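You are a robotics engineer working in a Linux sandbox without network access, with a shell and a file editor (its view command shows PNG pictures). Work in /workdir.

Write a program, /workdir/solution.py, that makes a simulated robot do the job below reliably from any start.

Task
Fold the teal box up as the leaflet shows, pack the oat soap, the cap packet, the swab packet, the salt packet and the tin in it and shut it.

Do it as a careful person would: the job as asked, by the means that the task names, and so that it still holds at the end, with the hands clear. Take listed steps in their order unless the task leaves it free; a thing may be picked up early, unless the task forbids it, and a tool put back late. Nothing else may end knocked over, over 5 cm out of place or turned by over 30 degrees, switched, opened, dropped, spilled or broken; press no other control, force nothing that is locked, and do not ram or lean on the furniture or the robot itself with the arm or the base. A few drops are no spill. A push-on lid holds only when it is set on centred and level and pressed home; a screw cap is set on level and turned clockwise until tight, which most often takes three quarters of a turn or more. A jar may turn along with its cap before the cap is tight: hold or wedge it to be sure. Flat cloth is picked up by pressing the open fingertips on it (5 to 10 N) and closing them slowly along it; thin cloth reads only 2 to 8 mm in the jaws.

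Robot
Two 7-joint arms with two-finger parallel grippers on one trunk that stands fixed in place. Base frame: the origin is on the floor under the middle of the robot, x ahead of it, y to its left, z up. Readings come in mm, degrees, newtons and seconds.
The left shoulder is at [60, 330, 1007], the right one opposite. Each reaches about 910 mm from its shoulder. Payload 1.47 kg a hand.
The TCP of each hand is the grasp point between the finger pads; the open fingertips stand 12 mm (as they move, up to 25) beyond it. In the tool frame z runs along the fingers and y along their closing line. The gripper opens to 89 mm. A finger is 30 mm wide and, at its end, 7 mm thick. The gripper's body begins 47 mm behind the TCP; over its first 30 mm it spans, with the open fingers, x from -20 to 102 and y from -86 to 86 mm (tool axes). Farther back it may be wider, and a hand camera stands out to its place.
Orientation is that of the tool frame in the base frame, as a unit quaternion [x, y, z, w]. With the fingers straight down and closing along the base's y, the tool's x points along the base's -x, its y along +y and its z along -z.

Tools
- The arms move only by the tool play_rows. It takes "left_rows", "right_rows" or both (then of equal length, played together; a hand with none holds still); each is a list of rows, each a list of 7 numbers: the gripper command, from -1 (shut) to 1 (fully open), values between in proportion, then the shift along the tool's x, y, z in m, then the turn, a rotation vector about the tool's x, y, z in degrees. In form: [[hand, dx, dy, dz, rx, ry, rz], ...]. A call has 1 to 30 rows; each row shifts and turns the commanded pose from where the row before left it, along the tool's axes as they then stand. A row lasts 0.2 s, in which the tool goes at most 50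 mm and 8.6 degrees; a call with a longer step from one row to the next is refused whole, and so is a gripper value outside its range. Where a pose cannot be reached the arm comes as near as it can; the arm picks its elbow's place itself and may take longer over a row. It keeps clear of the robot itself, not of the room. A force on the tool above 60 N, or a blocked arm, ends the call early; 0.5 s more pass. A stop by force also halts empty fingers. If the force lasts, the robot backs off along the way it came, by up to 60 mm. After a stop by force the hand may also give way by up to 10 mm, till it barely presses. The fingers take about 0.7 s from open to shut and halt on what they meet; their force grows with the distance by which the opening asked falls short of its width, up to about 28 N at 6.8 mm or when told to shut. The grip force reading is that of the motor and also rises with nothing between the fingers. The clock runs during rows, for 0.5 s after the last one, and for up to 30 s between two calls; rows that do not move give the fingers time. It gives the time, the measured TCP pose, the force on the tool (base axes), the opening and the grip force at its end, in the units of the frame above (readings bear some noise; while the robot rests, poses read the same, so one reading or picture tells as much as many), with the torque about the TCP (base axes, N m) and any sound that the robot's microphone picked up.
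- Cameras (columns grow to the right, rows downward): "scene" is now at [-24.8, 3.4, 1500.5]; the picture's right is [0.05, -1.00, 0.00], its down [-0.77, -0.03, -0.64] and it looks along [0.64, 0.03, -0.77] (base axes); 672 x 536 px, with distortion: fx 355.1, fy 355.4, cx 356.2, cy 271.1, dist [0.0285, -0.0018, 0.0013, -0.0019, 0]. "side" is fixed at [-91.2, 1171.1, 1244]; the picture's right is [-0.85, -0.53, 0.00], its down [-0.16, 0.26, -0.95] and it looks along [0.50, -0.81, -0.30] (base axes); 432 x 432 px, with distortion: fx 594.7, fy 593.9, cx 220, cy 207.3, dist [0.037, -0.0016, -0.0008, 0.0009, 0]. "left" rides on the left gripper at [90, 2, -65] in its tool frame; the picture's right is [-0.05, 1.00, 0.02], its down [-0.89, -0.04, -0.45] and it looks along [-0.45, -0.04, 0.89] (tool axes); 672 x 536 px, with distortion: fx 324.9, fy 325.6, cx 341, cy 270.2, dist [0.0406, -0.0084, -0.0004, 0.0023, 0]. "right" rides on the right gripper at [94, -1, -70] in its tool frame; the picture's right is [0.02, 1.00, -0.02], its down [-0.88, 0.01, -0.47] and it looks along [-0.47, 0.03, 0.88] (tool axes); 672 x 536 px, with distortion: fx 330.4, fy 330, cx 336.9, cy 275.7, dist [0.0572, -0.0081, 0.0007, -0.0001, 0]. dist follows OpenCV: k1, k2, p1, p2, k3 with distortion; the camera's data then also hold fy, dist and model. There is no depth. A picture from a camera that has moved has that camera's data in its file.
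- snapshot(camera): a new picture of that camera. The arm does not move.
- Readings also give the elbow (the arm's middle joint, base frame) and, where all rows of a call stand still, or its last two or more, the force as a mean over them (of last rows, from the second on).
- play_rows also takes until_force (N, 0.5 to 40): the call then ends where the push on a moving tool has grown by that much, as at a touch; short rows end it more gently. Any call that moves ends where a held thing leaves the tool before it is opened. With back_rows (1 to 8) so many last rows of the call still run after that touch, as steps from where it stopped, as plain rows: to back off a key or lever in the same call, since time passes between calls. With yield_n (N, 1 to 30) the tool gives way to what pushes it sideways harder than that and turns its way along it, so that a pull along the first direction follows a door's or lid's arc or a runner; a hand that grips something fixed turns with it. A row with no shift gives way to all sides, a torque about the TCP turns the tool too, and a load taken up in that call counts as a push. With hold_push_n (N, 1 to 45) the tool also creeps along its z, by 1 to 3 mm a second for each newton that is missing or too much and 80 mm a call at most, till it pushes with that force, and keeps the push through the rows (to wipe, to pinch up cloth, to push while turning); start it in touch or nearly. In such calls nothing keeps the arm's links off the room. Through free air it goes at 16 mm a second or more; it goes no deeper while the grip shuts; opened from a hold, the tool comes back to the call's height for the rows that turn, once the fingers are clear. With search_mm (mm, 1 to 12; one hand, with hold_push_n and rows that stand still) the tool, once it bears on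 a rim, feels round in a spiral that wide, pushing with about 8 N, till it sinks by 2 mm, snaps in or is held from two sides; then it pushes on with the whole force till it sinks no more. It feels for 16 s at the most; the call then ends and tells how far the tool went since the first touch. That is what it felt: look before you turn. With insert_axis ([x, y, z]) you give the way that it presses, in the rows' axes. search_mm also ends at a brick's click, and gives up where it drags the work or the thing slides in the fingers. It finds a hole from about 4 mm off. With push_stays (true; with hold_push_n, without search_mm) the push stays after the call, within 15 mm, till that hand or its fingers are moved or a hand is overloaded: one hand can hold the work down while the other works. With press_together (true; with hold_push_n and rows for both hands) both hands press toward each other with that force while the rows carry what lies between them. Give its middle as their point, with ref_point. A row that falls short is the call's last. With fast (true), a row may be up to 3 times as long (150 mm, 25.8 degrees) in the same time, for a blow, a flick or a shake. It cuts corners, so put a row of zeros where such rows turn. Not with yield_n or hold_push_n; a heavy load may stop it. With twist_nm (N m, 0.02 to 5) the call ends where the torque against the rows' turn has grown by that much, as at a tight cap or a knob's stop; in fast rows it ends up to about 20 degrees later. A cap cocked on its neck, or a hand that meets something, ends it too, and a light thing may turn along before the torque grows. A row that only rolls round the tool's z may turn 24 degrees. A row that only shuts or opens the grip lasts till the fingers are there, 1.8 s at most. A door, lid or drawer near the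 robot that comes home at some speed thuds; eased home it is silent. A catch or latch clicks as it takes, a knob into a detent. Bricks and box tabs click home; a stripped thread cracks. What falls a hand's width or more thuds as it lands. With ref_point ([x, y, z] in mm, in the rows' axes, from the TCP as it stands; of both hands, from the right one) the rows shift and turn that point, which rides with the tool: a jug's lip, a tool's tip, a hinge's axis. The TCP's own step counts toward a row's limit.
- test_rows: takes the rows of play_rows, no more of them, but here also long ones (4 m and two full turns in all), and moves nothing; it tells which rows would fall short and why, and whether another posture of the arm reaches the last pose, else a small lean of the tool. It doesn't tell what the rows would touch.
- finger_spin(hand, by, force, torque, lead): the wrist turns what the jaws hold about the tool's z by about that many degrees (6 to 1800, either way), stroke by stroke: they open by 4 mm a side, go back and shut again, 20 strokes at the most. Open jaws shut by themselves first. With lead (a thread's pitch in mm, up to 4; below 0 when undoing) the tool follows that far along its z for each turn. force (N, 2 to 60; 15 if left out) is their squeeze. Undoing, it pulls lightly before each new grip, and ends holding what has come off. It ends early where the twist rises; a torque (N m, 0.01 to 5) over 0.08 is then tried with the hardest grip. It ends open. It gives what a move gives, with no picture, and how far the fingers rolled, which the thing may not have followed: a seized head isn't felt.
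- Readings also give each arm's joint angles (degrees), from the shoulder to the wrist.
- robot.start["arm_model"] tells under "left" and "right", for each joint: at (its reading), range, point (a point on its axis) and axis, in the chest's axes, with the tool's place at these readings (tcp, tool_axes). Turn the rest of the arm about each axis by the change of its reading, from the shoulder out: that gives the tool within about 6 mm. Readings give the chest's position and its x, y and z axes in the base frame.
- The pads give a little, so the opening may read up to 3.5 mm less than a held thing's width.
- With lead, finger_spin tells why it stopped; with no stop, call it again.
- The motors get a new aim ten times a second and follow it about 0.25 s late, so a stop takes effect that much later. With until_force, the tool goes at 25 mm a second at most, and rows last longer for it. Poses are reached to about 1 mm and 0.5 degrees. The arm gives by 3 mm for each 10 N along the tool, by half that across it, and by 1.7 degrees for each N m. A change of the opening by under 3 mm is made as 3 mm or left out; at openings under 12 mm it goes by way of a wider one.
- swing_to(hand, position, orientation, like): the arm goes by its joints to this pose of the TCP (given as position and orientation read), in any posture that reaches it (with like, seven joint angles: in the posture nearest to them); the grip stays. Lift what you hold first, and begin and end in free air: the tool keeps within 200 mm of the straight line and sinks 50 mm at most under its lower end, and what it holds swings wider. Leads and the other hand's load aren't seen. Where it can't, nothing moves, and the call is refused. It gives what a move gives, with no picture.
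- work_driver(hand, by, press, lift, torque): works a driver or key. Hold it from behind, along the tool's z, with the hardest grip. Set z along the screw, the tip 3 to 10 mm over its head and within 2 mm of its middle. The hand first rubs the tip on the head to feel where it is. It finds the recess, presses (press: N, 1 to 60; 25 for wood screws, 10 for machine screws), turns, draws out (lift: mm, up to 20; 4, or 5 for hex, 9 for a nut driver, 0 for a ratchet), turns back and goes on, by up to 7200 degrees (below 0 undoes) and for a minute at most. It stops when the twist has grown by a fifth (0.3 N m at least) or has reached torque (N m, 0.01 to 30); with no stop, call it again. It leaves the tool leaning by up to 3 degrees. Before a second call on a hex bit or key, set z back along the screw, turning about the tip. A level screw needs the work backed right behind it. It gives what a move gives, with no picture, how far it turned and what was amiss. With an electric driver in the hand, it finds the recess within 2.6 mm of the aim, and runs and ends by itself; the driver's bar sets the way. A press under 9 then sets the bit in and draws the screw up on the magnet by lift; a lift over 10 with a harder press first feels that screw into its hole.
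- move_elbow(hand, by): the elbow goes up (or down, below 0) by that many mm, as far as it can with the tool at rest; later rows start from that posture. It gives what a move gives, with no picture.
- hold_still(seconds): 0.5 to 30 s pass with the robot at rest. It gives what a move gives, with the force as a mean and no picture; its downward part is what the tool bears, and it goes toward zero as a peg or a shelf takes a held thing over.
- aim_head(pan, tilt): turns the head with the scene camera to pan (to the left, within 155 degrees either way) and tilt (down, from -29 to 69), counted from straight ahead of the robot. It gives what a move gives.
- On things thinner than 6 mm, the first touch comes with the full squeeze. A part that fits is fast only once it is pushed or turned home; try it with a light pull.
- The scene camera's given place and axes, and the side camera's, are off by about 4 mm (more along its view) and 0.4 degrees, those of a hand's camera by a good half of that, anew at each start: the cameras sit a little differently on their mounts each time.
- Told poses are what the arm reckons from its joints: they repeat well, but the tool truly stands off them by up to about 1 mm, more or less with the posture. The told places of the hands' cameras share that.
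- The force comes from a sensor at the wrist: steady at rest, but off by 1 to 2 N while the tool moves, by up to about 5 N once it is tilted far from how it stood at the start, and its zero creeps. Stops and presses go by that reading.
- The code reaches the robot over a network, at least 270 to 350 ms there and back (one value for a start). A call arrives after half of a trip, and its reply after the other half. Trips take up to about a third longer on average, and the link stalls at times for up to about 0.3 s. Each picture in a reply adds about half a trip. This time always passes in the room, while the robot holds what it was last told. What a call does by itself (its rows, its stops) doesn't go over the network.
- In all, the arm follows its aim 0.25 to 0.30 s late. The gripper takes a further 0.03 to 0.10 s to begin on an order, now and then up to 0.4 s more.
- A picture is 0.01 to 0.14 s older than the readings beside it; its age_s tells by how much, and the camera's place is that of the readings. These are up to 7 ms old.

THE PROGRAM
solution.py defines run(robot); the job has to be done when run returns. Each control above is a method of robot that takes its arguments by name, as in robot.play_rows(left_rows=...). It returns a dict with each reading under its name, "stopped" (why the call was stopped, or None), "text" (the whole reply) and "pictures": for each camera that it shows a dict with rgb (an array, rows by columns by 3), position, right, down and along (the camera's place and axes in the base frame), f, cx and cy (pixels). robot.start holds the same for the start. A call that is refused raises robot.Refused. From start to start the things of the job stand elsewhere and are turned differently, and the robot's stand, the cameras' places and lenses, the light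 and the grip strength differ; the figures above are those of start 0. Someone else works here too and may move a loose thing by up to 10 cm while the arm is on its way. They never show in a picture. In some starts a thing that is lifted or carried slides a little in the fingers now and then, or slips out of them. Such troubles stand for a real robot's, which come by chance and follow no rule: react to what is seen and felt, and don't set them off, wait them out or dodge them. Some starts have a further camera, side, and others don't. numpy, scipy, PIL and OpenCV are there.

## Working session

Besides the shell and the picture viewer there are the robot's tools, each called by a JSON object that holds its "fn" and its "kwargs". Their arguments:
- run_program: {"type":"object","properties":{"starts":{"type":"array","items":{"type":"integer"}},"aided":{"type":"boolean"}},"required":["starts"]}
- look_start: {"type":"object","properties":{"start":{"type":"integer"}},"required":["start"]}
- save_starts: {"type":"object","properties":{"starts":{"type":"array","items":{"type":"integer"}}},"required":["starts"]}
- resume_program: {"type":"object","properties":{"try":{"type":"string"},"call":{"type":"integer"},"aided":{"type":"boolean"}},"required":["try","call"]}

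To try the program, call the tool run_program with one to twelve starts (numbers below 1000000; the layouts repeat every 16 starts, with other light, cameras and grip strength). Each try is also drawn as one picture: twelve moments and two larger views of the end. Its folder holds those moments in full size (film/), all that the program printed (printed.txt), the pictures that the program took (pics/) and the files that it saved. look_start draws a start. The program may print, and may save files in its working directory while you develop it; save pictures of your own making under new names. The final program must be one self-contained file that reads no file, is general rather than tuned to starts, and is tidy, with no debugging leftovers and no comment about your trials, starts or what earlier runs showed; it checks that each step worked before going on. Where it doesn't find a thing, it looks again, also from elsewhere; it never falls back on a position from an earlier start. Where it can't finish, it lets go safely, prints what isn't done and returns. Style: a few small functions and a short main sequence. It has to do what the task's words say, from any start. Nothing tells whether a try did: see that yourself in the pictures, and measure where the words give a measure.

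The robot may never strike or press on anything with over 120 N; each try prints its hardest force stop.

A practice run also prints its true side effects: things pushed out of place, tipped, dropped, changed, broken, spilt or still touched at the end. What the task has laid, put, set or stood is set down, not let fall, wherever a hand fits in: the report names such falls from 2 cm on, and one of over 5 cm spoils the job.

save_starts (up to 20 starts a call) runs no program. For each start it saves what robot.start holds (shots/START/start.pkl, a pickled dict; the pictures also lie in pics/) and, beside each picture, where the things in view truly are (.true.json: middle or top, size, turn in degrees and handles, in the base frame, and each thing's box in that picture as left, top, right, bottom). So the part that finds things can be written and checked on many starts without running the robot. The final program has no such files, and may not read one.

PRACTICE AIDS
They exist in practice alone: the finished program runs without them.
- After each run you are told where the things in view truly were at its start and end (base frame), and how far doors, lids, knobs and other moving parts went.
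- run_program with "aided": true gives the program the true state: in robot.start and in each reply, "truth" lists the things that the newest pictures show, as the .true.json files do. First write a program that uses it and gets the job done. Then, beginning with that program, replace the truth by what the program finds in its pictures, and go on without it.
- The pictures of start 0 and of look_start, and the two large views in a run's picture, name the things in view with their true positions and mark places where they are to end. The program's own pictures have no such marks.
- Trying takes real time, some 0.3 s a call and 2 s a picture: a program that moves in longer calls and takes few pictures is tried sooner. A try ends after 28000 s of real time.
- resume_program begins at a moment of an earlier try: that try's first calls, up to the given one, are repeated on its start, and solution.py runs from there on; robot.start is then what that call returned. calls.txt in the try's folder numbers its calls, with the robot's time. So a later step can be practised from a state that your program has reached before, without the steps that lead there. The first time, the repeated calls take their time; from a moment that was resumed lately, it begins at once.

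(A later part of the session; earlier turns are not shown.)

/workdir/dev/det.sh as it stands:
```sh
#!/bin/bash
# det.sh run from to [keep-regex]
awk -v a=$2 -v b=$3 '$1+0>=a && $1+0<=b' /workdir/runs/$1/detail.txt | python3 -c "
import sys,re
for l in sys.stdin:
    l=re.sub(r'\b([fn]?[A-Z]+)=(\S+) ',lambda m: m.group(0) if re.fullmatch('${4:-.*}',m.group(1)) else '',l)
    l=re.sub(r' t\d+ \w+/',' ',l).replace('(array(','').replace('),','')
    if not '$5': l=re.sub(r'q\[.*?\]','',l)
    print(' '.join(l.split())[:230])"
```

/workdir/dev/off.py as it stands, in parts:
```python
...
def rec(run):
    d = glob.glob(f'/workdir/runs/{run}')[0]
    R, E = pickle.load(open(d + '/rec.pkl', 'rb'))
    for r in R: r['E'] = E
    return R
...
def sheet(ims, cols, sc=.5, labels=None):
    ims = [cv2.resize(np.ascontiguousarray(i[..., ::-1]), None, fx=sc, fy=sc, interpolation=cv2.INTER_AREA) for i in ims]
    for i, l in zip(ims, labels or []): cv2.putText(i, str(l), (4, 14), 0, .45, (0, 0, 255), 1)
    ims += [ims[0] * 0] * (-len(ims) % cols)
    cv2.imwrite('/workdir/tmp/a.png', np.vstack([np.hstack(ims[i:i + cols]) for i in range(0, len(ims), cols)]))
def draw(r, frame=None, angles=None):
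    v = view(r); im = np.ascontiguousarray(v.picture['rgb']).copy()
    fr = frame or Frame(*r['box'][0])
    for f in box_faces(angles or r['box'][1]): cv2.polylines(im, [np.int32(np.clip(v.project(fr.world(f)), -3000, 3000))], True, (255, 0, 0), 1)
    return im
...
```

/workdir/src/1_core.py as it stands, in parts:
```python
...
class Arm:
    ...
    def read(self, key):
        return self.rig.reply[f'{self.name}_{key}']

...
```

{"fn": "run_program", "kwargs": {"starts": [199,205,202,198,207,193], "aided": true}}

```text
start 199: the program ran to its end; ended at 1578 s after 718 calls; force stops 0; side effects: none; picture: runs/071_start199/film.png
truly, at the start (base frame, mm): teal box middle [589.0, 94.0, 738.0], turned -5.0 degrees; oat soap middle [426.0, 431.0, 747.0], turned 139.0 degrees; teal box inside top [589.0, 95.0, 739.0], turned -5.0 degrees; cap packet middle [753.0, 486.0, 746.0], turned 140.0 degrees; swab packet middle [857.0, -94.0, 745.0], turned 34.0 degrees; salt packet middle [691.0, -251.0, 747.0], turned -17.0 degrees; tin middle [517.0, -165.0, 747.0], turned -168.0 degrees; teal box left back ear middle [488.0, 216.0, 738.0], turned to 0.0 degrees (shut 90.0, open 0.0); teal box left side middle [478.0, 103.0, 738.0], turned to -0.0 degrees (shut 90.0, open 0.0); teal box left lid wing middle [506.0, 330.0, 738.0], turned to 0.0 degrees (shut 90.0, open 0.0); teal box back wall middle [598.0, 208.0, 738.0], turned to -0.0 degrees (shut 90.0, open 0.0); teal box left front ear middle [469.0, -11.0, 738.0], turned to -0.0 degrees (shut 90.0, open 0.0); teal box lid middle [607.0, 318.0, 738.0], turned to 0.0 degrees (shut 90.0, open 0.0); teal box inner wall middle [574.0, -78.0, 738.0], turned to -0.0 degrees (shut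 90.0, open 0.0); teal box wall top middle [577.0, -49.0, 738.0], turned to -0.0 degrees (shut 90.0, open 0.0); teal box front wall middle [579.0, -20.0, 738.0], turned to -0.0 degrees (shut 90.0, open 0.0)
truly, at the end (base frame, mm): teal box middle [496.0, -122.0, 738.0], turned 6.0 degrees; oat soap middle [452.0, -152.0, 749.0], turned 96.0 degrees; teal box inside top [495.0, -120.0, 739.0], turned 6.0 degrees; cap packet middle [457.0, -73.0, 748.0], turned 6.0 degrees; swab packet middle [499.0, -149.0, 747.0], turned -83.0 degrees; salt packet middle [544.0, -144.0, 749.0], turned -84.0 degrees; tin middle [526.0, -70.0, 749.0], turned 144.0 degrees
truly, parts that move: teal box left back ear turns from 90 (shut) to 0 (open) degrees: 0 at the start, -39.7 to 154.4 on the way, 89.6 at the end; teal box left side turns from 90 (shut) to 0 (open) degrees: -0 at the start, -0 to 152.8 on the way, 89.9 at the end; teal box left lid wing turns from 90 (shut) to 0 (open) degrees: 0 at the start, 0 to 159.4 on the way, 93.4 at the end; teal box back wall turns from 90 (shut) to 0 (open) degrees: -0 at the start, -0.5 to 90 on the way, 87 at the end; teal box left front ear turns from 90 (shut) to 0 (open) degrees: -0 at the start, -39.8 to 156.5 on the way, 89.6 at the end; teal box lid turns from 90 (shut) to 0 (open) degrees: 0 at the start, -1.4 to 93.2 on the way, 93.2 at the end; teal box inner wall turns from 90 (shut) to 0 (open) degrees: -0 at the start, -0 to 104.4 on the way, 92 at the end; teal box wall top turns from 90 (shut) to 0 (open) degrees: -0 at the start, -0.2 to 92.8 on the way, 87.2 at the end
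A step went wrong: the fingers met something on their way.
The box is folded, packed and shut.

start 205: the program ran to its end; ended at 1607 s after 766 calls; force stops 0; side effects: none; picture: runs/071_start205/film.png
truly, at the start (base frame, mm): teal box middle [440.0, 8.0, 739.0], turned 14.0 degrees; oat soap middle [486.0, -340.0, 748.0], turned -137.0 degrees; teal box inside top [440.0, 9.0, 740.0], turned 14.0 degrees; cap packet middle [366.0, -318.0, 747.0], turned -11.0 degrees; swab packet middle [604.0, -259.0, 746.0], turned 96.0 degrees; salt packet middle [518.0, 385.0, 748.0], turned -41.0 degrees; tin middle [381.0, 299.0, 750.0], turned 75.0 degrees; teal box lid middle [384.0, 226.0, 739.0], turned to -0.0 degrees (shut 90.0, open 0.0); teal box back wall middle [412.0, 119.0, 739.0], turned to -0.0 degrees (shut 90.0, open 0.0); teal box right lid wing middle [482.0, 255.0, 739.0], turned to 0.0 degrees (shut 90.0, open 0.0); teal box right back ear middle [519.0, 145.0, 739.0], turned to 0.0 degrees (shut 90.0, open 0.0); teal box inner wall middle [484.0, -159.0, 739.0], turned to -0.0 degrees (shut 90.0, open 0.0); teal box left front ear middle [362.0, -130.0, 739.0], turned to -0.0 degrees (shut 90.0, open 0.0); teal box wall top middle [476.0, -131.0, 739.0], turned to -0.0 degrees (shut 90.0, open 0.0); teal box front wall middle [469.0, -103.0, 739.0], turned to -0.0 degrees (shut 90.0, open 0.0); teal box left lid wing middle [285.0, 204.0, 739.0], turned to 0.0 degrees (shut 90.0, open 0.0)
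truly, at the end (base frame, mm): teal box middle [394.0, -119.0, 739.0], turned -1.0 degrees; oat soap middle [344.0, -146.0, 750.0], turned -91.0 degrees; teal box inside top [394.0, -118.0, 740.0], turned -1.0 degrees; cap packet middle [360.0, -67.0, 749.0], turned -1.0 degrees; swab packet middle [391.0, -146.0, 748.0], turned 89.0 degrees; salt packet middle [441.0, -144.0, 750.0], turned -90.0 degrees; tin middle [432.0, -67.0, 750.0], turned -112.0 degrees
truly, parts that move: teal box lid turns from 90 (shut) to 0 (open) degrees: -0 at the start, -1.4 to 93.1 on the way, 93.1 at the end; teal box back wall turns from 90 (shut) to 0 (open) degrees: -0 at the start, -0.4 to 87.3 on the way, 87 at the end; teal box right lid wing turns from 90 (shut) to 0 (open) degrees: 0 at the start, 0 to 164.3 on the way, 95.7 at the end; teal box right back ear turns from 90 (shut) to 0 (open) degrees: 0 at the start, -33.3 to 157.3 on the way, 89.5 at the end; teal box inner wall turns from 90 (shut) to 0 (open) degrees: -0 at the start, -0 to 104.2 on the way, 90.8 at the end; teal box left front ear turns from 90 (shut) to 0 (open) degrees: -0 at the start, -53.4 to 153 on the way, 89.6 at the end; teal box wall top turns from 90 (shut) to 0 (open) degrees: -0 at the start, -0 to 98 on the way, 88.4 at the end; teal box front wall turns from 90 (shut) to 0 (open) degrees: -0 at the start, -0 to 90.8 on the way, 89.5 at the end
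A step went wrong: the fingers met something on their way.
A step went wrong: the fingers met something on their way.
The box is folded, packed and shut.

start 202: the program ran to its end; ended at 1450 s after 679 calls; force stops 0; side effects: none; picture: runs/071_start202/film.png
truly, at the start (base frame, mm): teal box middle [622.0, -184.0, 745.0], turned 43.0 degrees; oat soap middle [512.0, -521.0, 754.0], turned 0.0 degrees; teal box inside top [621.0, -183.0, 746.0], turned 43.0 degrees; cap packet middle [481.0, -383.0, 753.0], turned -131.0 degrees; swab packet middle [717.0, 244.0, 754.0], turned -178.0 degrees; salt packet middle [537.0, -452.0, 755.0], turned -37.0 degrees; tin middle [617.0, 216.0, 754.0], turned 167.0 degrees; teal box lid flap middle [397.0, 59.0, 745.0], turned to -0.0 degrees (shut 90.0, open 0.0); teal box right lid wing middle [541.0, 53.0, 745.0], turned to 0.0 degrees (shut 90.0, open 0.0); teal box lid middle [469.0, -19.0, 745.0], turned to -0.0 degrees (shut 90.0, open 0.0); teal box left side middle [541.0, -259.0, 745.0], turned to -0.0 degrees (shut 90.0, open 0.0); teal box left lid wing middle [392.0, -85.0, 745.0], turned to 0.0 degrees (shut 90.0, open 0.0); teal box left back ear middle [464.0, -175.0, 745.0], turned to 0.0 degrees (shut 90.0, open 0.0); teal box back wall middle [544.0, -100.0, 745.0], turned to -0.0 degrees (shut 90.0, open 0.0); teal box right back ear middle [626.0, -26.0, 745.0], turned to 0.0 degrees (shut 90.0, open 0.0); teal box left front ear middle [619.0, -342.0, 745.0], turned to -0.0 degrees (shut 90.0, open 0.0)
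truly, at the end (base frame, mm): teal box middle [547.0, -119.0, 745.0], turned -6.0 degrees; oat soap middle [497.0, -138.0, 756.0], turned 84.0 degrees; teal box inside top [547.0, -118.0, 746.0], turned -6.0 degrees; cap packet middle [519.0, -64.0, 755.0], turned 173.0 degrees; swab packet middle [541.0, -148.0, 756.0], turned 84.0 degrees; salt packet middle [594.0, -152.0, 757.0], turned -96.0 degrees; tin middle [586.0, -73.0, 756.0], turned 73.0 degrees
truly, parts that move: teal box lid flap turns from 90 (shut) to 0 (open) degrees: -0 at the start, -0 to 99.5 on the way, 87.8 at the end; teal box right lid wing turns from 90 (shut) to 0 (open) degrees: 0 at the start, 0 to 163 on the way, 94.7 at the end; teal box lid turns from 90 (shut) to 0 (open) degrees: -0 at the start, -1.6 to 92.1 on the way, 92.1 at the end; teal box left side turns from 90 (shut) to 0 (open) degrees: -0 at the start, -0 to 154.5 on the way, 90.3 at the end; teal box left lid wing turns from 90 (shut) to 0 (open) degrees: 0 at the start, 0 to 162.1 on the way, 94.6 at the end; teal box left back ear turns from 90 (shut) to 0 (open) degrees: 0 at the start, -47 to 156.9 on the way, 89.5 at the end; teal box back wall turns from 90 (shut) to 0 (open) degrees: -0 at the start, -0.2 to 90.4 on the way, 87.8 at the end; teal box right back ear turns from 90 (shut) to 0 (open) degrees: 0 at the start, -27.7 to 158.7 on the way, 89.5 at the end
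The box is folded, packed and shut.

start 198: the program ran to its end; ended at 1463 s after 716 calls; force stops 0; side effects: none; picture: runs/071_start198/film.png
truly, at the start (base frame, mm): teal box middle [436.0, 95.0, 739.0], turned 148.0 degrees; oat soap middle [443.0, 344.0, 748.0], turned 109.0 degrees; teal box inside top [435.0, 94.0, 740.0], turned 148.0 degrees; cap packet middle [556.0, 359.0, 747.0], turned -136.0 degrees; swab packet middle [576.0, -490.0, 747.0], turned 170.0 degrees; salt packet middle [702.0, -255.0, 748.0], turned 19.0 degrees; tin middle [408.0, -312.0, 748.0], turned 176.0 degrees; teal box front wall middle [496.0, 192.0, 739.0], turned to -0.0 degrees (shut 90.0, open 0.0); teal box right front ear middle [402.0, 250.0, 739.0], turned to -0.0 degrees (shut 90.0, open 0.0); teal box wall top middle [511.0, 217.0, 739.0], turned to -0.0 degrees (shut 90.0, open 0.0); teal box inner wall middle [527.0, 242.0, 739.0], turned to -0.0 degrees (shut 90.0, open 0.0); teal box left lid wing middle [402.0, -153.0, 739.0], turned to 0.0 degrees (shut 90.0, open 0.0); teal box right side middle [342.0, 153.0, 739.0], turned to -0.0 degrees (shut 90.0, open 0.0); teal box left front ear middle [590.0, 134.0, 739.0], turned to -0.0 degrees (shut 90.0, open 0.0); teal box lid middle [318.0, -96.0, 739.0], turned to -0.0 degrees (shut 90.0, open 0.0); teal box lid flap middle [262.0, -186.0, 739.0], turned to 0.0 degrees (shut 90.0, open 0.0)
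truly, at the end (base frame, mm): teal box middle [307.0, 101.0, 739.0], turned -96.0 degrees; oat soap middle [407.0, 444.0, 748.0], turned 108.0 degrees; teal box inside top [308.0, 101.0, 740.0], turned -96.0 degrees; cap packet middle [359.0, 71.0, 749.0], turned -2.0 degrees; swab packet middle [576.0, -490.0, 747.0], turned 170.0 degrees; salt packet middle [702.0, -255.0, 748.0], turned 19.0 degrees; tin middle [427.0, -366.0, 748.0], turned 176.0 degrees
truly, parts that move: teal box front wall turns from 90 (shut) to 0 (open) degrees: -0 at the start, -0 to 90.9 on the way, 89.5 at the end; teal box right front ear turns from 90 (shut) to 0 (open) degrees: -0 at the start, -49.3 to 153.3 on the way, 89.6 at the end; teal box wall top turns from 90 (shut) to 0 (open) degrees: -0 at the start, -0 to 99.3 on the way, 88.3 at the end; teal box inner wall turns from 90 (shut) to 0 (open) degrees: -0 at the start, -0 to 104.6 on the way, 90.9 at the end; teal box left lid wing turns from 90 (shut) to 0 (open) degrees: 0 at the start, 0 to 162.5 on the way, 94.9 at the end; teal box right side turns from 90 (shut) to 0 (open) degrees: -0 at the start, -0 to 155 on the way, 90.7 at the end; teal box left front ear turns from 90 (shut) to 0 (open) degrees: -0 at the start, -47.8 to 152.1 on the way, 89.6 at the end; teal box lid turns from 90 (shut) to 0 (open) degrees: -0 at the start, -4.9 to 9.9 on the way, -2.1 at the end
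A step went wrong: stopped in row 30 (left hand): the held thing left the tool; the commanded pose is now the measured one.
A step went wrong: the box is not as expected.
A step went wrong: the box is not as expected.
A step went wrong: the box is not as expected.
A step went wrong: the box is not as expected.
Not done: pack the cap packet, pack the tin, pack the swab packet, pack the oat soap, pack the salt packet, check on the cap packet, check on the tin, check on the swab packet, check on the oat soap, check on the salt packet, look over the box, shut the lid

start 207: the program ran to its end; ended at 1723 s after 850 calls; force stops 0; side effects: none; picture: runs/071_start207/film.png
truly, at the start (base frame, mm): teal box middle [593.0, -50.0, 739.0], turned 29.0 degrees; oat soap middle [484.0, 389.0, 747.0], turned 43.0 degrees; teal box inside top [592.0, -49.0, 740.0], turned 29.0 degrees; cap packet middle [708.0, -395.0, 747.0], turned -154.0 degrees; swab packet middle [813.0, 369.0, 747.0], turned 36.0 degrees; salt packet middle [781.0, -259.0, 747.0], turned -27.0 degrees; tin middle [514.0, -382.0, 748.0], turned 158.0 degrees; teal box left front ear middle [551.0, -203.0, 739.0], turned to -0.0 degrees (shut 90.0, open 0.0); teal box left side middle [496.0, -103.0, 739.0], turned to -0.0 degrees (shut 90.0, open 0.0); teal box left lid wing middle [394.0, 101.0, 739.0], turned to 0.0 degrees (shut 90.0, open 0.0); teal box wall top middle [662.0, -176.0, 739.0], turned to -0.0 degrees (shut 90.0, open 0.0); teal box front wall middle [648.0, -150.0, 739.0], turned to -0.0 degrees (shut 90.0, open 0.0); teal box inner wall middle [676.0, -201.0, 739.0], turned to -0.0 degrees (shut 90.0, open 0.0); teal box lid middle [484.0, 147.0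, 739.0], turned to 0.0 degrees (shut 90.0, open 0.0); teal box lid flap middle [433.0, 240.0, 739.0], turned to 0.0 degrees (shut 90.0, open 0.0); teal box left back ear middle [441.0, -4.0, 739.0], turned to 0.0 degrees (shut 90.0, open 0.0)
truly, at the end (base frame, mm): teal box middle [460.0, -126.0, 739.0], turned -4.0 degrees; oat soap middle [406.0, -150.0, 749.0], turned -94.0 degrees; teal box inside top [460.0, -125.0, 740.0], turned -4.0 degrees; cap packet middle [429.0, -75.0, 749.0], turned 86.0 degrees; swab packet middle [452.0, -157.0, 749.0], turned -94.0 degrees; salt packet middle [506.0, -160.0, 749.0], turned -94.0 degrees; tin middle [500.0, -78.0, 750.0], turned 116.0 degrees
truly, parts that move: teal box left front ear turns from 90 (shut) to 0 (open) degrees: -0 at the start, -47.3 to 158.2 on the way, 89.6 at the end; teal box left side turns from 90 (shut) to 0 (open) degrees: -0 at the start, -0 to 154.5 on the way, 90.2 at the end; teal box left lid wing turns from 90 (shut) to 0 (open) degrees: 0 at the start, 0 to 164.1 on the way, 95.7 at the end; teal box wall top turns from 90 (shut) to 0 (open) degrees: -0 at the start, -0.3 to 91.4 on the way, 87.8 at the end; teal box front wall turns from 90 (shut) to 0 (open) degrees: -0 at the start, -0 to 90.7 on the way, 89.5 at the end; teal box inner wall turns from 90 (shut) to 0 (open) degrees: -0 at the start, -0 to 112.4 on the way, 91.5 at the end; teal box lid turns from 90 (shut) to 0 (open) degrees: 0 at the start, -2.3 to 94.2 on the way, 94.2 at the end; teal box lid flap turns from 90 (shut) to 0 (open) degrees: 0 at the start, 0 to 100.8 on the way, 85.7 at the end
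A step went wrong: the far side sprang back too far.
A step went wrong: stopped in row 30 (right hand): the held thing left the tool; the commanded pose is now the measured one.
A step went wrong: the fingers did not catch the edge of the card.
A step went wrong: the fingers did not catch the edge of the card.
The box is folded, packed and shut.

start 193: the program ran to its end; ended at 1613 s after 779 calls; force stops 0; side effects: none; picture: runs/071_start193/film.png
truly, at the start (base frame, mm): teal box middle [609.0, -215.0, 746.0], turned -15.0 degrees; oat soap middle [825.0, 206.0, 755.0], turned 73.0 degrees; teal box inside top [609.0, -213.0, 747.0], turned -15.0 degrees; cap packet middle [539.0, -588.0, 754.0], turned -31.0 degrees; swab packet middle [454.0, -450.0, 754.0], turned 98.0 degrees; salt packet middle [597.0, 237.0, 755.0], turned -133.0 degrees; tin middle [754.0, -457.0, 755.0], turned -32.0 degrees; teal box left lid wing middle [569.0, 32.0, 746.0], turned to 0.0 degrees (shut 90.0, open 0.0); teal box left back ear middle [531.0, -77.0, 746.0], turned to 0.0 degrees (shut 90.0, open 0.0); teal box left front ear middle [473.0, -297.0, 746.0], turned to -0.0 degrees (shut 90.0, open 0.0); teal box lid middle [666.0, 3.0, 746.0], turned to 0.0 degrees (shut 90.0, open 0.0); teal box back wall middle [638.0, -104.0, 746.0], turned to -0.0 degrees (shut 90.0, open 0.0); teal box left side middle [502.0, -186.0, 746.0], turned to -0.0 degrees (shut 90.0, open 0.0); teal box lid flap middle [694.0, 105.0, 746.0], turned to 0.0 degrees (shut 90.0, open 0.0); teal box wall top middle [572.0, -353.0, 746.0], turned to -0.0 degrees (shut 90.0, open 0.0); teal box front wall middle [580.0, -325.0, 746.0], turned to -0.0 degrees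 (shut 90.0, open 0.0)
truly, at the end (base frame, mm): teal box middle [520.0, -118.0, 746.0], turned -5.0 degrees; oat soap middle [468.0, -141.0, 757.0], turned 85.0 degrees; teal box inside top [520.0, -117.0, 747.0], turned -5.0 degrees; cap packet middle [491.0, -65.0, 756.0], turned -95.0 degrees; swab packet middle [516.0, -148.0, 756.0], turned 85.0 degrees; salt packet middle [566.0, -149.0, 757.0], turned -94.0 degrees; tin middle [559.0, -75.0, 757.0], turned -123.0 degrees
truly, parts that move: teal box left lid wing turns from 90 (shut) to 0 (open) degrees: 0 at the start, 0 to 162 on the way, 94.7 at the end; teal box left back ear turns from 90 (shut) to 0 (open) degrees: 0 at the start, -44.4 to 157.6 on the way, 89.5 at the end; teal box left front ear turns from 90 (shut) to 0 (open) degrees: -0 at the start, -44.4 to 159.6 on the way, 89.6 at the end; teal box lid turns from 90 (shut) to 0 (open) degrees: 0 at the start, -1.4 to 93.5 on the way, 93.5 at the end; teal box back wall turns from 90 (shut) to 0 (open) degrees: -0 at the start, -0.9 to 89.2 on the way, 87.8 at the end; teal box left side turns from 90 (shut) to 0 (open) degrees: -0 at the start, -0 to 153.8 on the way, 90.3 at the end; teal box lid flap turns from 90 (shut) to 0 (open) degrees: 0 at the start, 0 to 96.6 on the way, 86.4 at the end; teal box wall top turns from 90 (shut) to 0 (open) degrees: -0 at the start, -0.1 to 90.1 on the way, 87 at the end
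A step went wrong: the far side sprang back too far.
A step went wrong: the far side sprang back too far.
A step went wrong: stopped in row 19 (left hand): the held thing left the tool; the commanded pose is now the measured one.
The box is folded, packed and shut.
```

```bash
cd /workdir; cat > dev/hic.sh <<'E'
#!/bin/bash
# hiccups of a run prefix
for d in /workdir/runs/$1_start*; do echo "## $(basename $d)"; awk '/=====/{s=$0} /PRINT A|PRINT Not|!!|awry|Trace/{ if ($0 !~ /heard: click, click$/) {if (s!="") print s; s=""; if (p ~ /measure|locate/) print p; print}} {p=$0}' $d/log.txt | sed 's/A step went wrong: //; s/; the commanded pose is now the measured one//; s/ t[0-9]*\]/]/' | cut -c1-${2:-220}; done
E
chmod +x dev/hic.sh; dev/hic.sh 071
```

```text
## 071_start193
[203] ===== square_up far side
[211] measure far side 76.5 | fS=89 fFE=83 fBE=94 nS=78 nFE=91 nBE=90
[211] PRINT the far side sprang back too far. | fS=89 fFE=83 fBE=94 nS=78 nFE=91 nBE=90 ['square_up', 'check']
[251] measure far side 76.5 | fS=89 fFE=83 fBE=94 nS=78 nFE=91 nBE=90
[251] PRINT the far side sprang back too far. | fS=89 fFE=83 fBE=94 nS=78 nFE=91 nBE=90 ['square_up', 'check']
[582] ===== pack oat soap
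[588] grasp awry 59 20
[622] ===== pack salt packet
[634]   !! ['shift_thing', 'carry'] stopped in row 19 (left hand): the held thing left the tool
[634]   !! ['shift_thing', 'carry'] stopped in row 19 (left hand): the held thing left the tool
[637] PRINT stopped in row 19 (left hand): the held thing left the tool. | fS=90 fBE=93 BW=32 fW=95 FL=50 nS=90 nBE=90 nW=95 ['pack', 'shift_thing', 'carry', 'follow', 'follow']
## 071_start198
[466] ===== pack cap packet
[478]   !! ['shift_thing', 'carry'] stopped in row 30 (left hand): the held thing left the tool
[478]   !! ['shift_thing', 'carry'] stopped in row 30 (left hand): the held thing left the tool
[481] PRINT stopped in row 30 (left hand): the held thing left the tool. | fS=90 fBE=89 FW=90 WT=88 IW=91 BW=32 fW=95 FL=50 nS=90 nFE=90 nBE=91 nW=94 ['pack', 'shift_thing', 'carry', 'follow', 'follow']
[527] locate 0.74 141 [-35.6  39.8] -2.0 err [-53.   -7.6   0.3] -89.3 0
[527] PRINT the box is not as expected. | fS=90 fBE=89 FW=90 WT=88 IW=91 nS=90 nFE=90 nBE=91 nW=94 ['pack', 'shift_thing', '<lambda>', 'in_slot', 'locate']
[589] locate 0.73 145 [-35.7  32.8] -1.8 err [-54.2  -7.3   0.3] 89.9 0
[589] PRINT the box is not as expected. | fS=90 fBE=89 FW=90 WT=88 IW=91 nS=90 nFE=90 nBE=91 nW=94 ['pack', 'shift_thing', '<lambda>', 'in_slot', 'locate']
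[651] locate 0.68 158 [-47.9  31. ] -3.0 err [-42.   -6.8   0.3] 89.8 0
[651] PRINT the box is not as expected. | fS=90 fBE=89 FW=90 WT=88 IW=91 nS=90 nFE=90 nBE=91 nW=94 ['pack', 'shift_thing', '<lambda>', 'in_slot', 'locate']
[713] locate 0.71 150 [-44.7  30.9] -4.4 err [-44.   -7.    0.3] 89.8 0
[713] PRINT the box is not as expected. | fS=90 fBE=89 FW=90 WT=88 IW=91 nS=91 nFE=90 nBE=91 nW=94 ['pack', 'shift_thing', '<lambda>', 'in_slot', 'locate']
[713] PRINT the box is not as expected. | fS=90 fBE=89 FW=90 WT=88 IW=91 nS=91 nFE=90 nBE=91 nW=94 ['pack', 'shift_thing', '<lambda>', 'in_slot', 'locate']
[713] PRINT Not done: pack the cap packet, pack the tin, pack the swab packet, pack the oat soap, pack the salt packet, check on the cap packet, check on the tin, check on the swab packet, check on the oat soap, check on
## 071_start199
[24] ===== clear_away cap packet
[28] grasp awry 50 5
[326] ===== fold_up far wing
[333] PRINT the fingers met something on their way. | fS=89 fFE=90 fBE=90 FW=90 WT=87 IW=92 nS=90 nFE=90 nBE=89 ['fold_up', 'pin', 'visit', 'feel_to']
[555] ===== pack swab packet
[559] grasp awry 32 35
## 071_start202
## 071_start205
[569] ===== pack oat soap
[590] locate 0.0 578 [ 0.7 -0.1] 0.7 err [-1.2  0.5 -0.1] -1.1 0
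[590] grasp awry 42 20
[596] PRINT the fingers met something on their way. | fS=89 fFE=90 fBE=90 FW=90 WT=88 IW=91 BW=30 nS=91 nFE=90 nBE=89 ['pack', 'shift_thing', 'pick_up', 'feel_to']
[625] locate 0.0 560 [0.6 0.3] 0.8 err [-1.4  0.5 -0.1] -1.2 0
[625] grasp awry 42 20
[631] PRINT the fingers met something on their way. | fS=89 fFE=90 fBE=90 FW=90 WT=88 IW=91 BW=30 nS=91 nFE=90 nBE=89 ['pack', 'shift_thing', 'pick_up', 'feel_to']
## 071_start207
[57] ===== clear_away salt packet
[63] grasp awry 54 10
[221] ===== square_up far side
[229] measure far side 76.5 | fS=88 fFE=91 fBE=90 nS=80 nFE=90 nBE=90
[229] PRINT the far side sprang back too far. | fS=88 fFE=91 fBE=90 nS=80 nFE=90 nBE=90 ['square_up', 'check']
[320] ===== roll_over inner wall
[323]   !! ['persist', 'roll_over'] stopped in row 30 (right hand): the held thing left the tool
[323]   !! ['persist', 'roll_over'] stopped in row 30 (right hand): the held thing left the tool
[323] PRINT stopped in row 30 (right hand): the held thing left the tool. | fS=88 fFE=90 fBE=89 FW=88 WT=55 IW=96 nS=91 nFE=90 nBE=90 ['roll_over', 'follow', 'follow']
[452] ===== fold_up flap
[462] locate 0.0 617 [-0.7  0.7] -0.0 err [-0.3  3.8 -0.1] -0.3 0
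[479] PRINT the fingers did not catch the edge of the card. | fS=89 fBE=89 fW=95 nS=90 nBE=90 nW=96 ['fold_up', 'prise', 'catch_edge']
[515] locate 0.04 484 [ 0.8 -1.6] 0.0 err [-1.   3.7 -0.1] 0.1 0
[532] PRINT the fingers did not catch the edge of the card. | fS=89 fBE=89 fW=95 nS=90 nBE=90 nW=96 ['fold_up', 'prise', 'catch_edge']
[683] ===== pack swab packet
[689] grasp awry 74 45
```

```bash
cd /workdir && sed -n '/^\[466/,/^\[589/p' runs/071_start198/log.txt | cut -c1-130; dev/det.sh 071_start198 473 524 'BW'| grep -v settle | cut -c1-120; echo; sed -n '/^\[569/,/^\[680/p' runs/071_start205/log.txt | grep -E 'found|awry|=='; dev/det.sh 071_start205 574 596 'BW'| grep -v settle | cut -c1-120
```

```text
[466 t1001] locate 0.04 906 [-2.1  0.5] 0.4 err [1.5 0.2 0.3] -0.6 0
[466 t1001] measure back wall 31.5 | fFE=90 FW=90 WT=88 IW=91 fW=95 FL=50 nFE=90 nW=94
[466 t1001] ===== pack cap packet
[472 t1013] found cap packet 0.95 [ 0.3  0.6 -9.1] [ 143.8 -319.3   -0.8] -44
[478 t1034]   !! ['shift_thing', 'carry'] stopped in row 30 (left hand): the held thing left the tool; the commanded pose is now t
[481 t1040] PRINT A step went wrong: stopped in row 30 (left hand): the held thing left the tool; the commanded pose is now the me
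[491 t1054] locate 0.02 977 [0.8 1.7] -0.1 err [1.3 0.5 0.3] -0.5 0
[494 t1054] locate 0.02 980 [-0.1 -0. ] 0.0 err [1.3 0.5 0.3] -0.5 0
[501 t1063] locate 0.03 953 [-0.2 -0.2] 0.1 err [1.5 0.7 0.3] -0.6 0
[507 t1074] found cap packet 0.99 [  0.7  -0.1 -11.1] [-17.6  49.1  -0.8] -2
[510 t1074] locate 0.0 661 [0.9 0.8] -0.2 err [ 0.6 -0.1  0.3] -0.3 0
[524 t1113] found cap packet 0.99 [  0.3  -1.4 -11.1] [-33.5  55.1  -0.8] -1
[527 t1113] locate 0.74 141 [-35.6  39.8] -2.0 err [-53.   -7.6   0.3] -89.3 0
[527 t1113] PRINT A step went wrong: the box is not as expected. | fS=90 fBE=89 FW=90 WT=88 IW=91 nS=90 nFE=90 nBE=91 nW=94 ['pack
[537 t1134] locate 0.3 743 [0.2 1.9] 1.0 err [-0.1  0.3  0.3] 0.6 0
[540 t1134] locate 0.3 725 [0. 0.] 0.0 err [-0.1  0.3  0.3] 0.6 0
[547 t1143] locate 0.3 700 [-0.  -0.3] 0.1 err [-0.1  0.6  0.3] 0.5 0
[563 t1178] locate 0.22 736 [-1.6  1.1] 0.6 err [2.3 0.  0.3] -0.1 0
[569 t1190] found cap packet 0.98 [ -0.7  -0.4 -11.1] [-21.4  55.6  -0.8] -89
[572 t1190] locate 0.0 485 [1.  0.5] -1.2 err [ 1.4 -0.5  0.3] 1.1 0
[586 t1228] found cap packet 0.99 [  0.   -0.7 -11.1] [-34.8  49.3  -0.8] -1
[589 t1228] locate 0.73 145 [-35.7  32.8] -1.8 err [-54.2  -7.3   0.3] 89.9 0
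473 pick_up L [ 142.5 -319.4 55.5] F[-0.3 0.4 0.2] g73 [1.5, 0.2, 0.3] -0.6, 0)
475 feel_to L [ 142.6 -319.4 0.7] F[-0.1 0.5 0.3] g73 [1.5, 0.2, 0.3] -0.6, 0)
476 pick_up L [ 142.5 -319.4 0.6] F[0. 0.6 0.3] g50 [1.5, 0.2, 0.3] -0.6, 0)
477 carry L [ 142.7 -319. 30.7] F[-0.1 0.6 0.1] g50 [1.5, 0.2, 0.3] -0.6, 0)
478 carry L [-16.7 49.5 67.6] F[0.5 0.7 0.3] g46 BW=32 [1.5, 0.2, 0.3] -0.6, 0)
479 set_down L [-16.7 49.7 67.8] F[0.1 0.6 0.2] g55 BW=32 [1.5, 0.2, 0.3] -0.6, 0)
480 set_down L [-16.4 49.5 128.2] F[-0.2 0.8 0.1] g55 BW=32 [1.5, 0.2, 0.3] -0.6, 0)
481 rise L [-16.2 49.2 260.6] F[ 0. 0.4 -0.1] g55 BW=32 [1.5, 0.2, 0.3] -0.6, 0)
506 look_down_at L [-54.7 63.3 276.6] F[-0.7 0.7 0.6] g89 BW=32 [1.5, 0.7, 0.3] -0.6, 0)
511 pick_up L [-17.6 50.1 55.6] F[-0.2 0.5 0. ] g72 BW=32 [ 0.6, -0.1, 0.3] -0.3, 0)
513 feel_to L [-17.3 50.3 0.8] F[0. 0.7 0.1] g72 BW=32 [ 0.6, -0.1, 0.3] -0.3, 0)
514 pick_up L [-18. 50.7 1.2] F[-0.3 0.5 0.3] g52 BW=30 [9.4, 0.6, 0.3] -7.3, 0)
515 carry L [-17.6 50.5 30.7] F[-0.1 0.6 -0.3] g52 BW=30 [ 5.3, -5.2, 29.3] -3.3, 0)
516 carry L [-34.4 52.1 67.7] F[ 0. 0.6 -0.4] g52 BW=30 [-90.4, 29.4, 66.3] 87.7, 0)
517 set_down L [-33.9 52.6 1.1] F[-0.2 0.6 0.2] g52 BW=29 [-90.4, 30.4, 0.3] 87.7, 0)
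518 set_down L [-34. 52.5 1.1] F[-0.2 0.7 0.2] g61 BW=29 [-88.4, 30.4, 0.3] 88.7, 0)
519 set_down L [-34.5 51.9 61.7] F[-0.4 0.6 0. ] g61 BW=29 [-88.4, 30.4, 0.3] 88.7, 0)
520 rise L [-33.6 52.5 261.2] F[-0.4 0.6 0. ] g61 BW=29 [-88.4, 30.4, 0.3] 88.7, 0)
523 look_down_at L [-71.8 68.4 276.1] F[-0.9 0.5 0.6] g89 [-88.4, 30.4, 0.3] 88.7, 0)

[569 t1244] ===== pack oat soap
[573 t1255] found oat soap 0.82 [ 0.4 -1.  -9.7] [  50.3 -404.6   -0.8] 44
[587 t1289] found oat soap 0.91 [ -1.7  -1.7 -11.7] [-51.5 -30.1  -0.8] 89
[590 t1289] grasp awry 42 20
[622 t1343] found oat soap 0.91 [ -1.2  -2.  -11.7] [-51.2 -29.8  -0.8] 89
[625 t1343] grasp awry 42 20
[657 t1396] found oat soap 0.91 [ -2.3  -1.3 -11.7] [-51.9 -29.3  -0.8] -89
[660 t1396] ===== pack salt packet
[666 t1413] found salt packet 0.9 [ 1.3  0.8 -9.7] [149.  571.3  -0.8] -42
[683 t1457] found salt packet 0.99 [ -0.6  -1.4 -11.7] [ 45.7 -26.4  -0.8] -90
[686 t1457] ===== check_on cap packet
[690 t1466] found cap packet 0.97 [  0.9  -1.8 -10.7] [-33.7  50.3  -0.8] -90
[693 t1466] ===== check_on tin
[697 t1475] found tin 0.89 [  0.3  -0.  -11.7] [36.9 52.3 -0.8] -29
[700 t1475] ===== check_on swab packet
[704 t1484] found swab packet 0.95 [ 0.5  0.4 -9.7] [ -1.4 -26.8  -0.8] -89
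[707 t1484] ===== check_on oat soap
[711 t1493] found oat soap 0.91 [ -1.3  -2.3 -11.7] [-51.1 -29.9  -0.8] -89
[714 t1493] ===== check_on salt packet
[718 t1502] found salt packet 0.99 [ -0.6  -0.4 -11.7] [ 45.6 -25.1  -0.8] -90
[721 t1502] ===== look_over box
[728 t1515] ===== shut lid
574 pick_up R [ 49.8 -407. 54.3] F[-0.6 0.1 0.1] g81 [-0.6, 1.3, -0.1] -0.4, 0)
576 feel_to R [ 49.6 -406.5 -0.9] F[-0.5 -0. 0. ] g81 [-0.6, 1.3, -0.1] -0.4, 0)
577 pick_up R [ 49.5 -406.4 -0.7] F[-0.4 0.2 -0.1] g57 [-0.6, 1.3, -0.1] -0.4, 0)
578 carry R [ 50. -406.6 29.5] F[-0.5 0.2 -0.5] g57 [-0.6, 1.3, -0.1] -0.4, 0)
579 carry R [-48.4 -27.1 68.7] F[-0.6 -0.6 -1.1] g57 [-0.6, 1.3, -0.1] -0.4, 0)
580 set_down R [-48.1 -27.6 1.5] F[-0.6 -0.2 -0.5] g57 BW=30 [-0.6, 1.3, -0.1] -0.4, 0)
581 set_down R [-48.1 -27.6 1.4] F[-0.6 -0. -0.1] g66 BW=30 [-0.6, 0.3, -0.1] -0.4, 0)
582 set_down R [-47.8 -27.3 61.4] F[-0.3 -0.1 -0.2] g66 [-0.6, 0.3, -0.1] -0.4, 0)
583 rise R [-49.3 -26.3 260.1] F[-1. -0.2 -0.3] g66 [-0.6, 0.3, -0.1] -0.4, 0)
586 look_down_at R [-77.2 1.5 276.7] F[-0.4 -0. -0.6] g89 BW=30 [-0.6, 0.3, -0.1] -0.4, 0)
591 pick_up R [-53.4 -29.1 56.6] F[-0.5 -0.3 -0.1] g64 BW=30 [-1.2, 0.5, -0.1] -1.1, 0)
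593 feel_to R [-52.9 -28.4 13.4] F[-0.8 -0. -0.2] g64 BW=30 [-0.2, 0.5, -0.1] -1.1, 0)
594 set_down R [-52.7 -28.2 13.5] F[-0.8 -0. -0.4] g73 BW=30 [-0.2, 0.5, -0.1] -1.1, 0)
595 set_down R [-52.6 -27.9 73.8] F[-0.4 0.4 -0.2] g73 BW=30 [-0.2, 0.5, -0.1] -1.1, 0)
596 rise R [-52.9 -27.8 260.1] F[-0.5 0.1 -0.4] g73 [-0.2, 0.5, -0.1] -1.1, 0)
```

```bash
cd /workdir && python3 - <<'E'
exec(open('/workdir/dev/off.py').read())
def f(run,a,b,who=None): return [r for r in rec(run) if a<=r['n']<=b and (not who or who in r['who'])]
A=f('071_start198',500,525,'look_down_at')[:2]+f('071_start205',584,590,'look_down_at')[:1]+f('071_start193',208,211)+f('071_start207',226,229)[:1]
sheet([draw(r) for r in A],3,.7,[f"{r['n']} {r['cam']}" for r in A])
E
```

```text
(no output)
```

View /workdir/tmp/a.png

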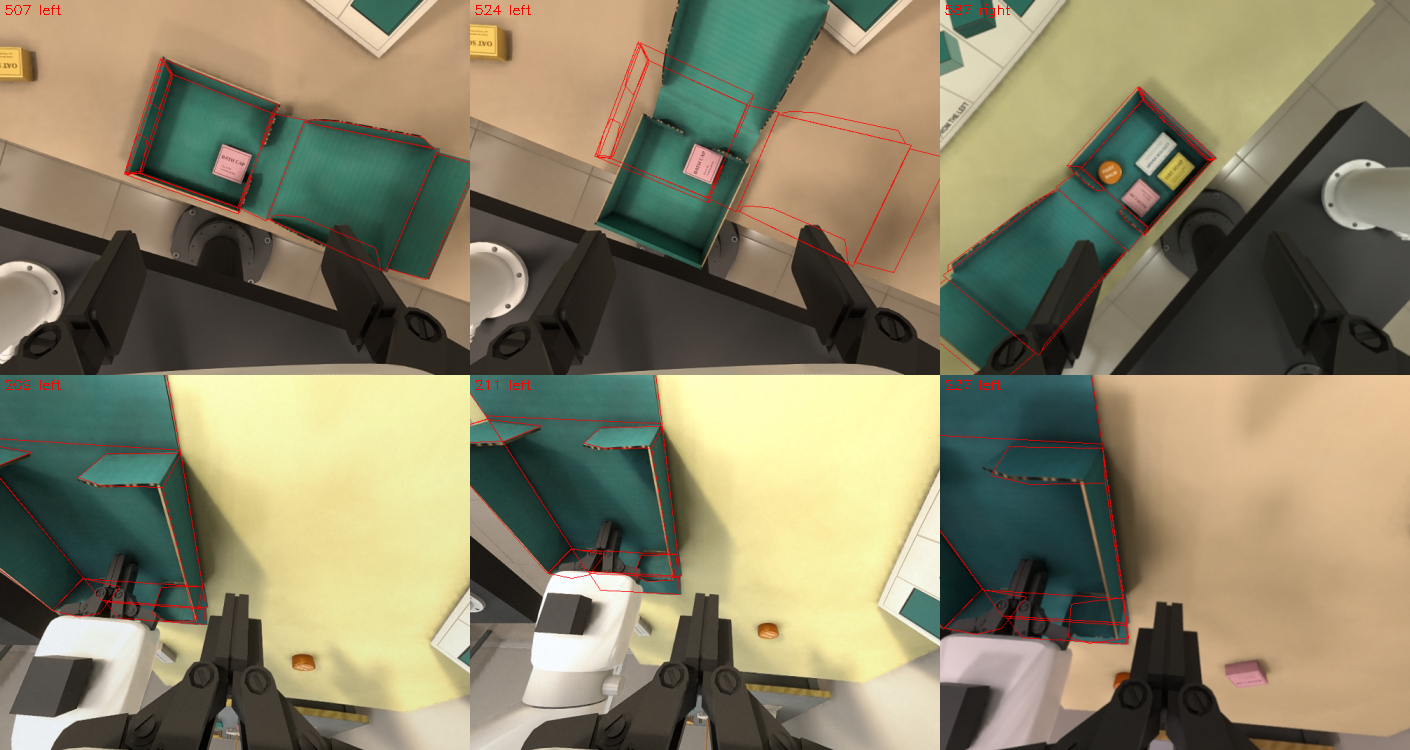

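```bash
cd /workdir && dev/det.sh 071_start199 327 334 'BW|LID' | cut -c1-130; dev/det.sh 071_start199 356 366 'BW|LID' | cut -c1-130; echo; dev/det.sh 071_start207 463 479 'FL|LID' | cut -c1-120;  dev/det.sh 071_start207 566 590 'FL|LID' | cut -c1-120; dev/det.sh 071_start207 465 465 'FL|LID' q
```

```text
327 rise L [ 0.6 43.1 132.4] F[-0.1 -0.4 0.5] g0 [-1.1, 1.6, -0. ] -0.4, 0)
328 stand_by L [ -1.1 403. 240.1] F[-0.9 -0.3 0.6] g0 [-1.1, 1.6, -0. ] -0.4, 0)
329 settle L [ -0. 405. 239.7] F[-0.3 -0.5 0.9] g0 [-1.1, 1.6, -0. ] -0.4, 0)
331 rise R [ 0.1 -85.5 109.9] F[-0.3 -0.3 0.2] g0 [-1.1, 1.6, -0. ] -0.4, 0)
332 visit R [-55.4 249. 82.6] F[ 1.4 -1. -0.3] g0 [-1.1, 1.6, -0. ] -0.4, 0)
333 feel_to R [-55. 248.6 7.6] F[ 1.3 -0.7 0. ] g0 [-1.1, 1.6, -0. ] -0.4, 0)
334 rise L [ -0.1 405. 262.7] F[-0.5 -0.7 1.1] g0 [-1.1, 1.6, -0. ] -0.4, 0)
360 settle L [ -0.4 405.2 240.2] F[-0.1 -0.8 0.7] g0 [-0.8, 0.9, -0. ] -0.5, 0)
362 visit R [-55.7 249.3 86. ] F[ 1.1 -0.8 0.4] g0 [-0.8, 0.9, -0. ] -0.5, 0)
363 feel_to R [-55.5 248.8 9.8] F[ 1.4 -0.8 0.2] g0 [-0.8, 0.9, -0. ] -0.5, 0)
364 bear R [-56.3 247.8 7.2] F[-0.4 1.4 24.2] g0 [-0.8, 0.9, -0. ] -0.5, 0)
365 bear R [-56.4 247.7 7.1] F[-2.4 -1.5 33.1] g0 [-0.8, 0.9, -0. ] -0.5, 0)

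463 visit L [ -0.2 374.3 80.3] F[ 0.8 0.2 -0.1] g0 [-0.3, 3.8, -0.1] -0.3, 0)
464 feel_to L [ -0.9 375.1 3.6] F[0.6 0.1 0.2] g0 [-0.3, 3.8, -0.1] -0.3, 0)
465 catch_edge L [ -0.9 374.8 -0.6] F[0.4 0.2 2.2] g0 [-0.3, 3.8, -0.1] -0.3, 0)
466 catch_edge L [ -0.8 374.9 -0.7] F[ 1. -0.7 5.1] g0 [-0.3, 3.8, -0.1] -0.3, 0)
467 bear L [ -0.9 372.8 -0.3] F[-0.3 8.1 6.9] g0 [-0.3, 3.8, -0.1] -0.3, 0)
468 bear L [ -0.8 372.8 -0.2] F[-1.2 9.7 6. ] g0 [-0.3, 3.8, -0.1] -0.3, 0)
469 prise L [ -1.1 370.2 12.8] F[1.3 8.8 0.8] g0 FL=16 [-0.2, 2.8, -0.1] 0.7, 0)
470 prise L [ -1. 371.8 3.5] F[0.4 0.1 0.1] g0 [-0.2, 2.8, -0.1] 0.7, 0)
471 catch_edge L [ -0.3 371.9 1.3] F[-1.3 0.8 4.4] g0 [-0.2, 2.8, -0.1] 0.7, 0)
472 bear L [ 0.1 367.6 1.4] F[1.2 2.6 4.1] g0 [-0.2, 2.8, -0.1] 0.7, 0)
473 bear L [ 0.1 362.3 1.4] F[1.1 2.6 4.2] g0 [-0.2, 2.8, -0.1] 0.7, 0)
474 bear L [ 0.5 357.8 1.6] F[0.5 2.7 4.1] g0 [-0.2, 2.8, -0.1] 0.7, 0)
475 bear L [ 0.6 351.4 1.3] F[0.8 2.2 3.4] g0 [-0.2, 2.8, -0.1] 0.7, 0)
476 bear L [ 0.4 346.9 1.6] F[0.7 2.4 2.9] g0 [-0.2, 2.8, -0.1] 0.7, 0)
477 bear L [ 0.4 341.6 1.3] F[0.3 3.8 5.7] g0 [-0.2, 2.8, -0.1] 0.7, 0)
478 bear L [ -0.1 337.1 1.3] F[0.4 2.9 4.2] g0 [-0.2, 2.8, -0.1] 0.7, 0)
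479 bear L [ -0.1 331.5 1.4] F[0.2 2.9 4.3] g0 [-0.2, 2.8, -0.1] 0.7, 0)
568 visit L [ -1.5 375. 80.7] F[0.2 0.2 0.5] g0 FL=3 [-0.8, 4. , -0.1] -0.4, 0)
569 feel_to L [ -1.6 375.9 3.8] F[0.2 0.2 0.1] g0 FL=3 [-0.8, 4. , -0.1] -0.4, 0)
570 catch_edge L [ -0.3 375.5 -0.4] F[1.3 0.4 1.7] g0 FL=3 [-0.8, 4. , -0.1] -0.4, 0)
571 catch_edge L [ -0.5 375.4 -0.5] F[1.1 1.1 5.8] g0 FL=3 [-0.8, 4. , -0.1] -0.4, 0)
572 bear L [ -0.6 372.9 -0.5] F[-0.5 6.8 5.8] g0 FL=2 [-0.8, 4. , -0.1] -0.4, 0)
573 bear L [ -0.7 372.8 -0.5] F[-0.5 8.7 6. ] g0 FL=2 [-0.8, 4. , -0.1] -0.4, 0)
574 bear L [ -0.7 372.8 -0.4] F[0.1 9.7 4.1] g0 FL=2 [-0.8, 4. , -0.1] -0.4, 0)
575 prise L [ -0.8 370.2 12.9] F[1.6 8.4 1.1] g0 FL=19 [-0.7, 3. , -0.1] 0.6, 0)
576 prise L [ -0.5 372.9 3.9] F[0.2 0.3 0.4] g0 FL=4 [-0.7, 3. , -0.1] 0.6, 0)
577 catch_edge L [ -0. 372.4 -0.3] F[-0.2 0.6 2.3] g0 FL=4 [-0.7, 3. , -0.1] 0.6, 0)
578 catch_edge L [ -0. 372.4 -0.4] F[0.5 1.1 5.9] g0 FL=4 [-0.7, 3. , -0.1] 0.6, 0)
579 bear L [ -0.2 372.4 -0.3] F[0.3 9.6 5.3] g0 FL=4 [-0.7, 3. , -0.1] 0.6, 0)
580 prise L [ -0.8 343.7 39.6] F[0.2 2.5 1.7] g0 FL=68 [-0.7, 3. , -0.1] 0.6, 0)
581 prise L [ -0.3 372.8 4.3] F[0.4 0.1 0.2] g0 FL=33 [-0.7, 3. , -0.1] 0.6, 0)
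584 push_over L [ -0.3 320.6 34.6] F[ 0.5 1.6 -0.1] g0 FL=101 [-1.2, 3.9, -0.1] 0.5, 0)
585 push_over L [ -0.2 357.7 17.3] F[0.3 0.2 0.2] g0 FL=53 [-1.2, 3.9, -0.1] 0.5, 0)
586 rise L [ 0.1 357.3 109.9] F[0.6 0.1 0.4] g0 FL=53 [-1.2, 3.9, -0.1] 0.5, 0)
588 rise L [ 0.5 357.1 169.5] F[0.5 0.2 0.1] g0 FL=53 [-1.2, 3.9, -0.1] 0.5, 0)
590 rise R [ -3.5 243.4 130.6] F[-0.5 -0.8 0.2] g0 FL=53 [-1.2, 3.9, -0.1] 0.5, 0)
465 catch_edge L [ -0.9 374.8 -0.6] F[0.4 0.2 2.2] g0 q[9, 18, 2, 133, -7, 30, 103] [-0.3, 3.8, -0.1] -0.3, 0)
```

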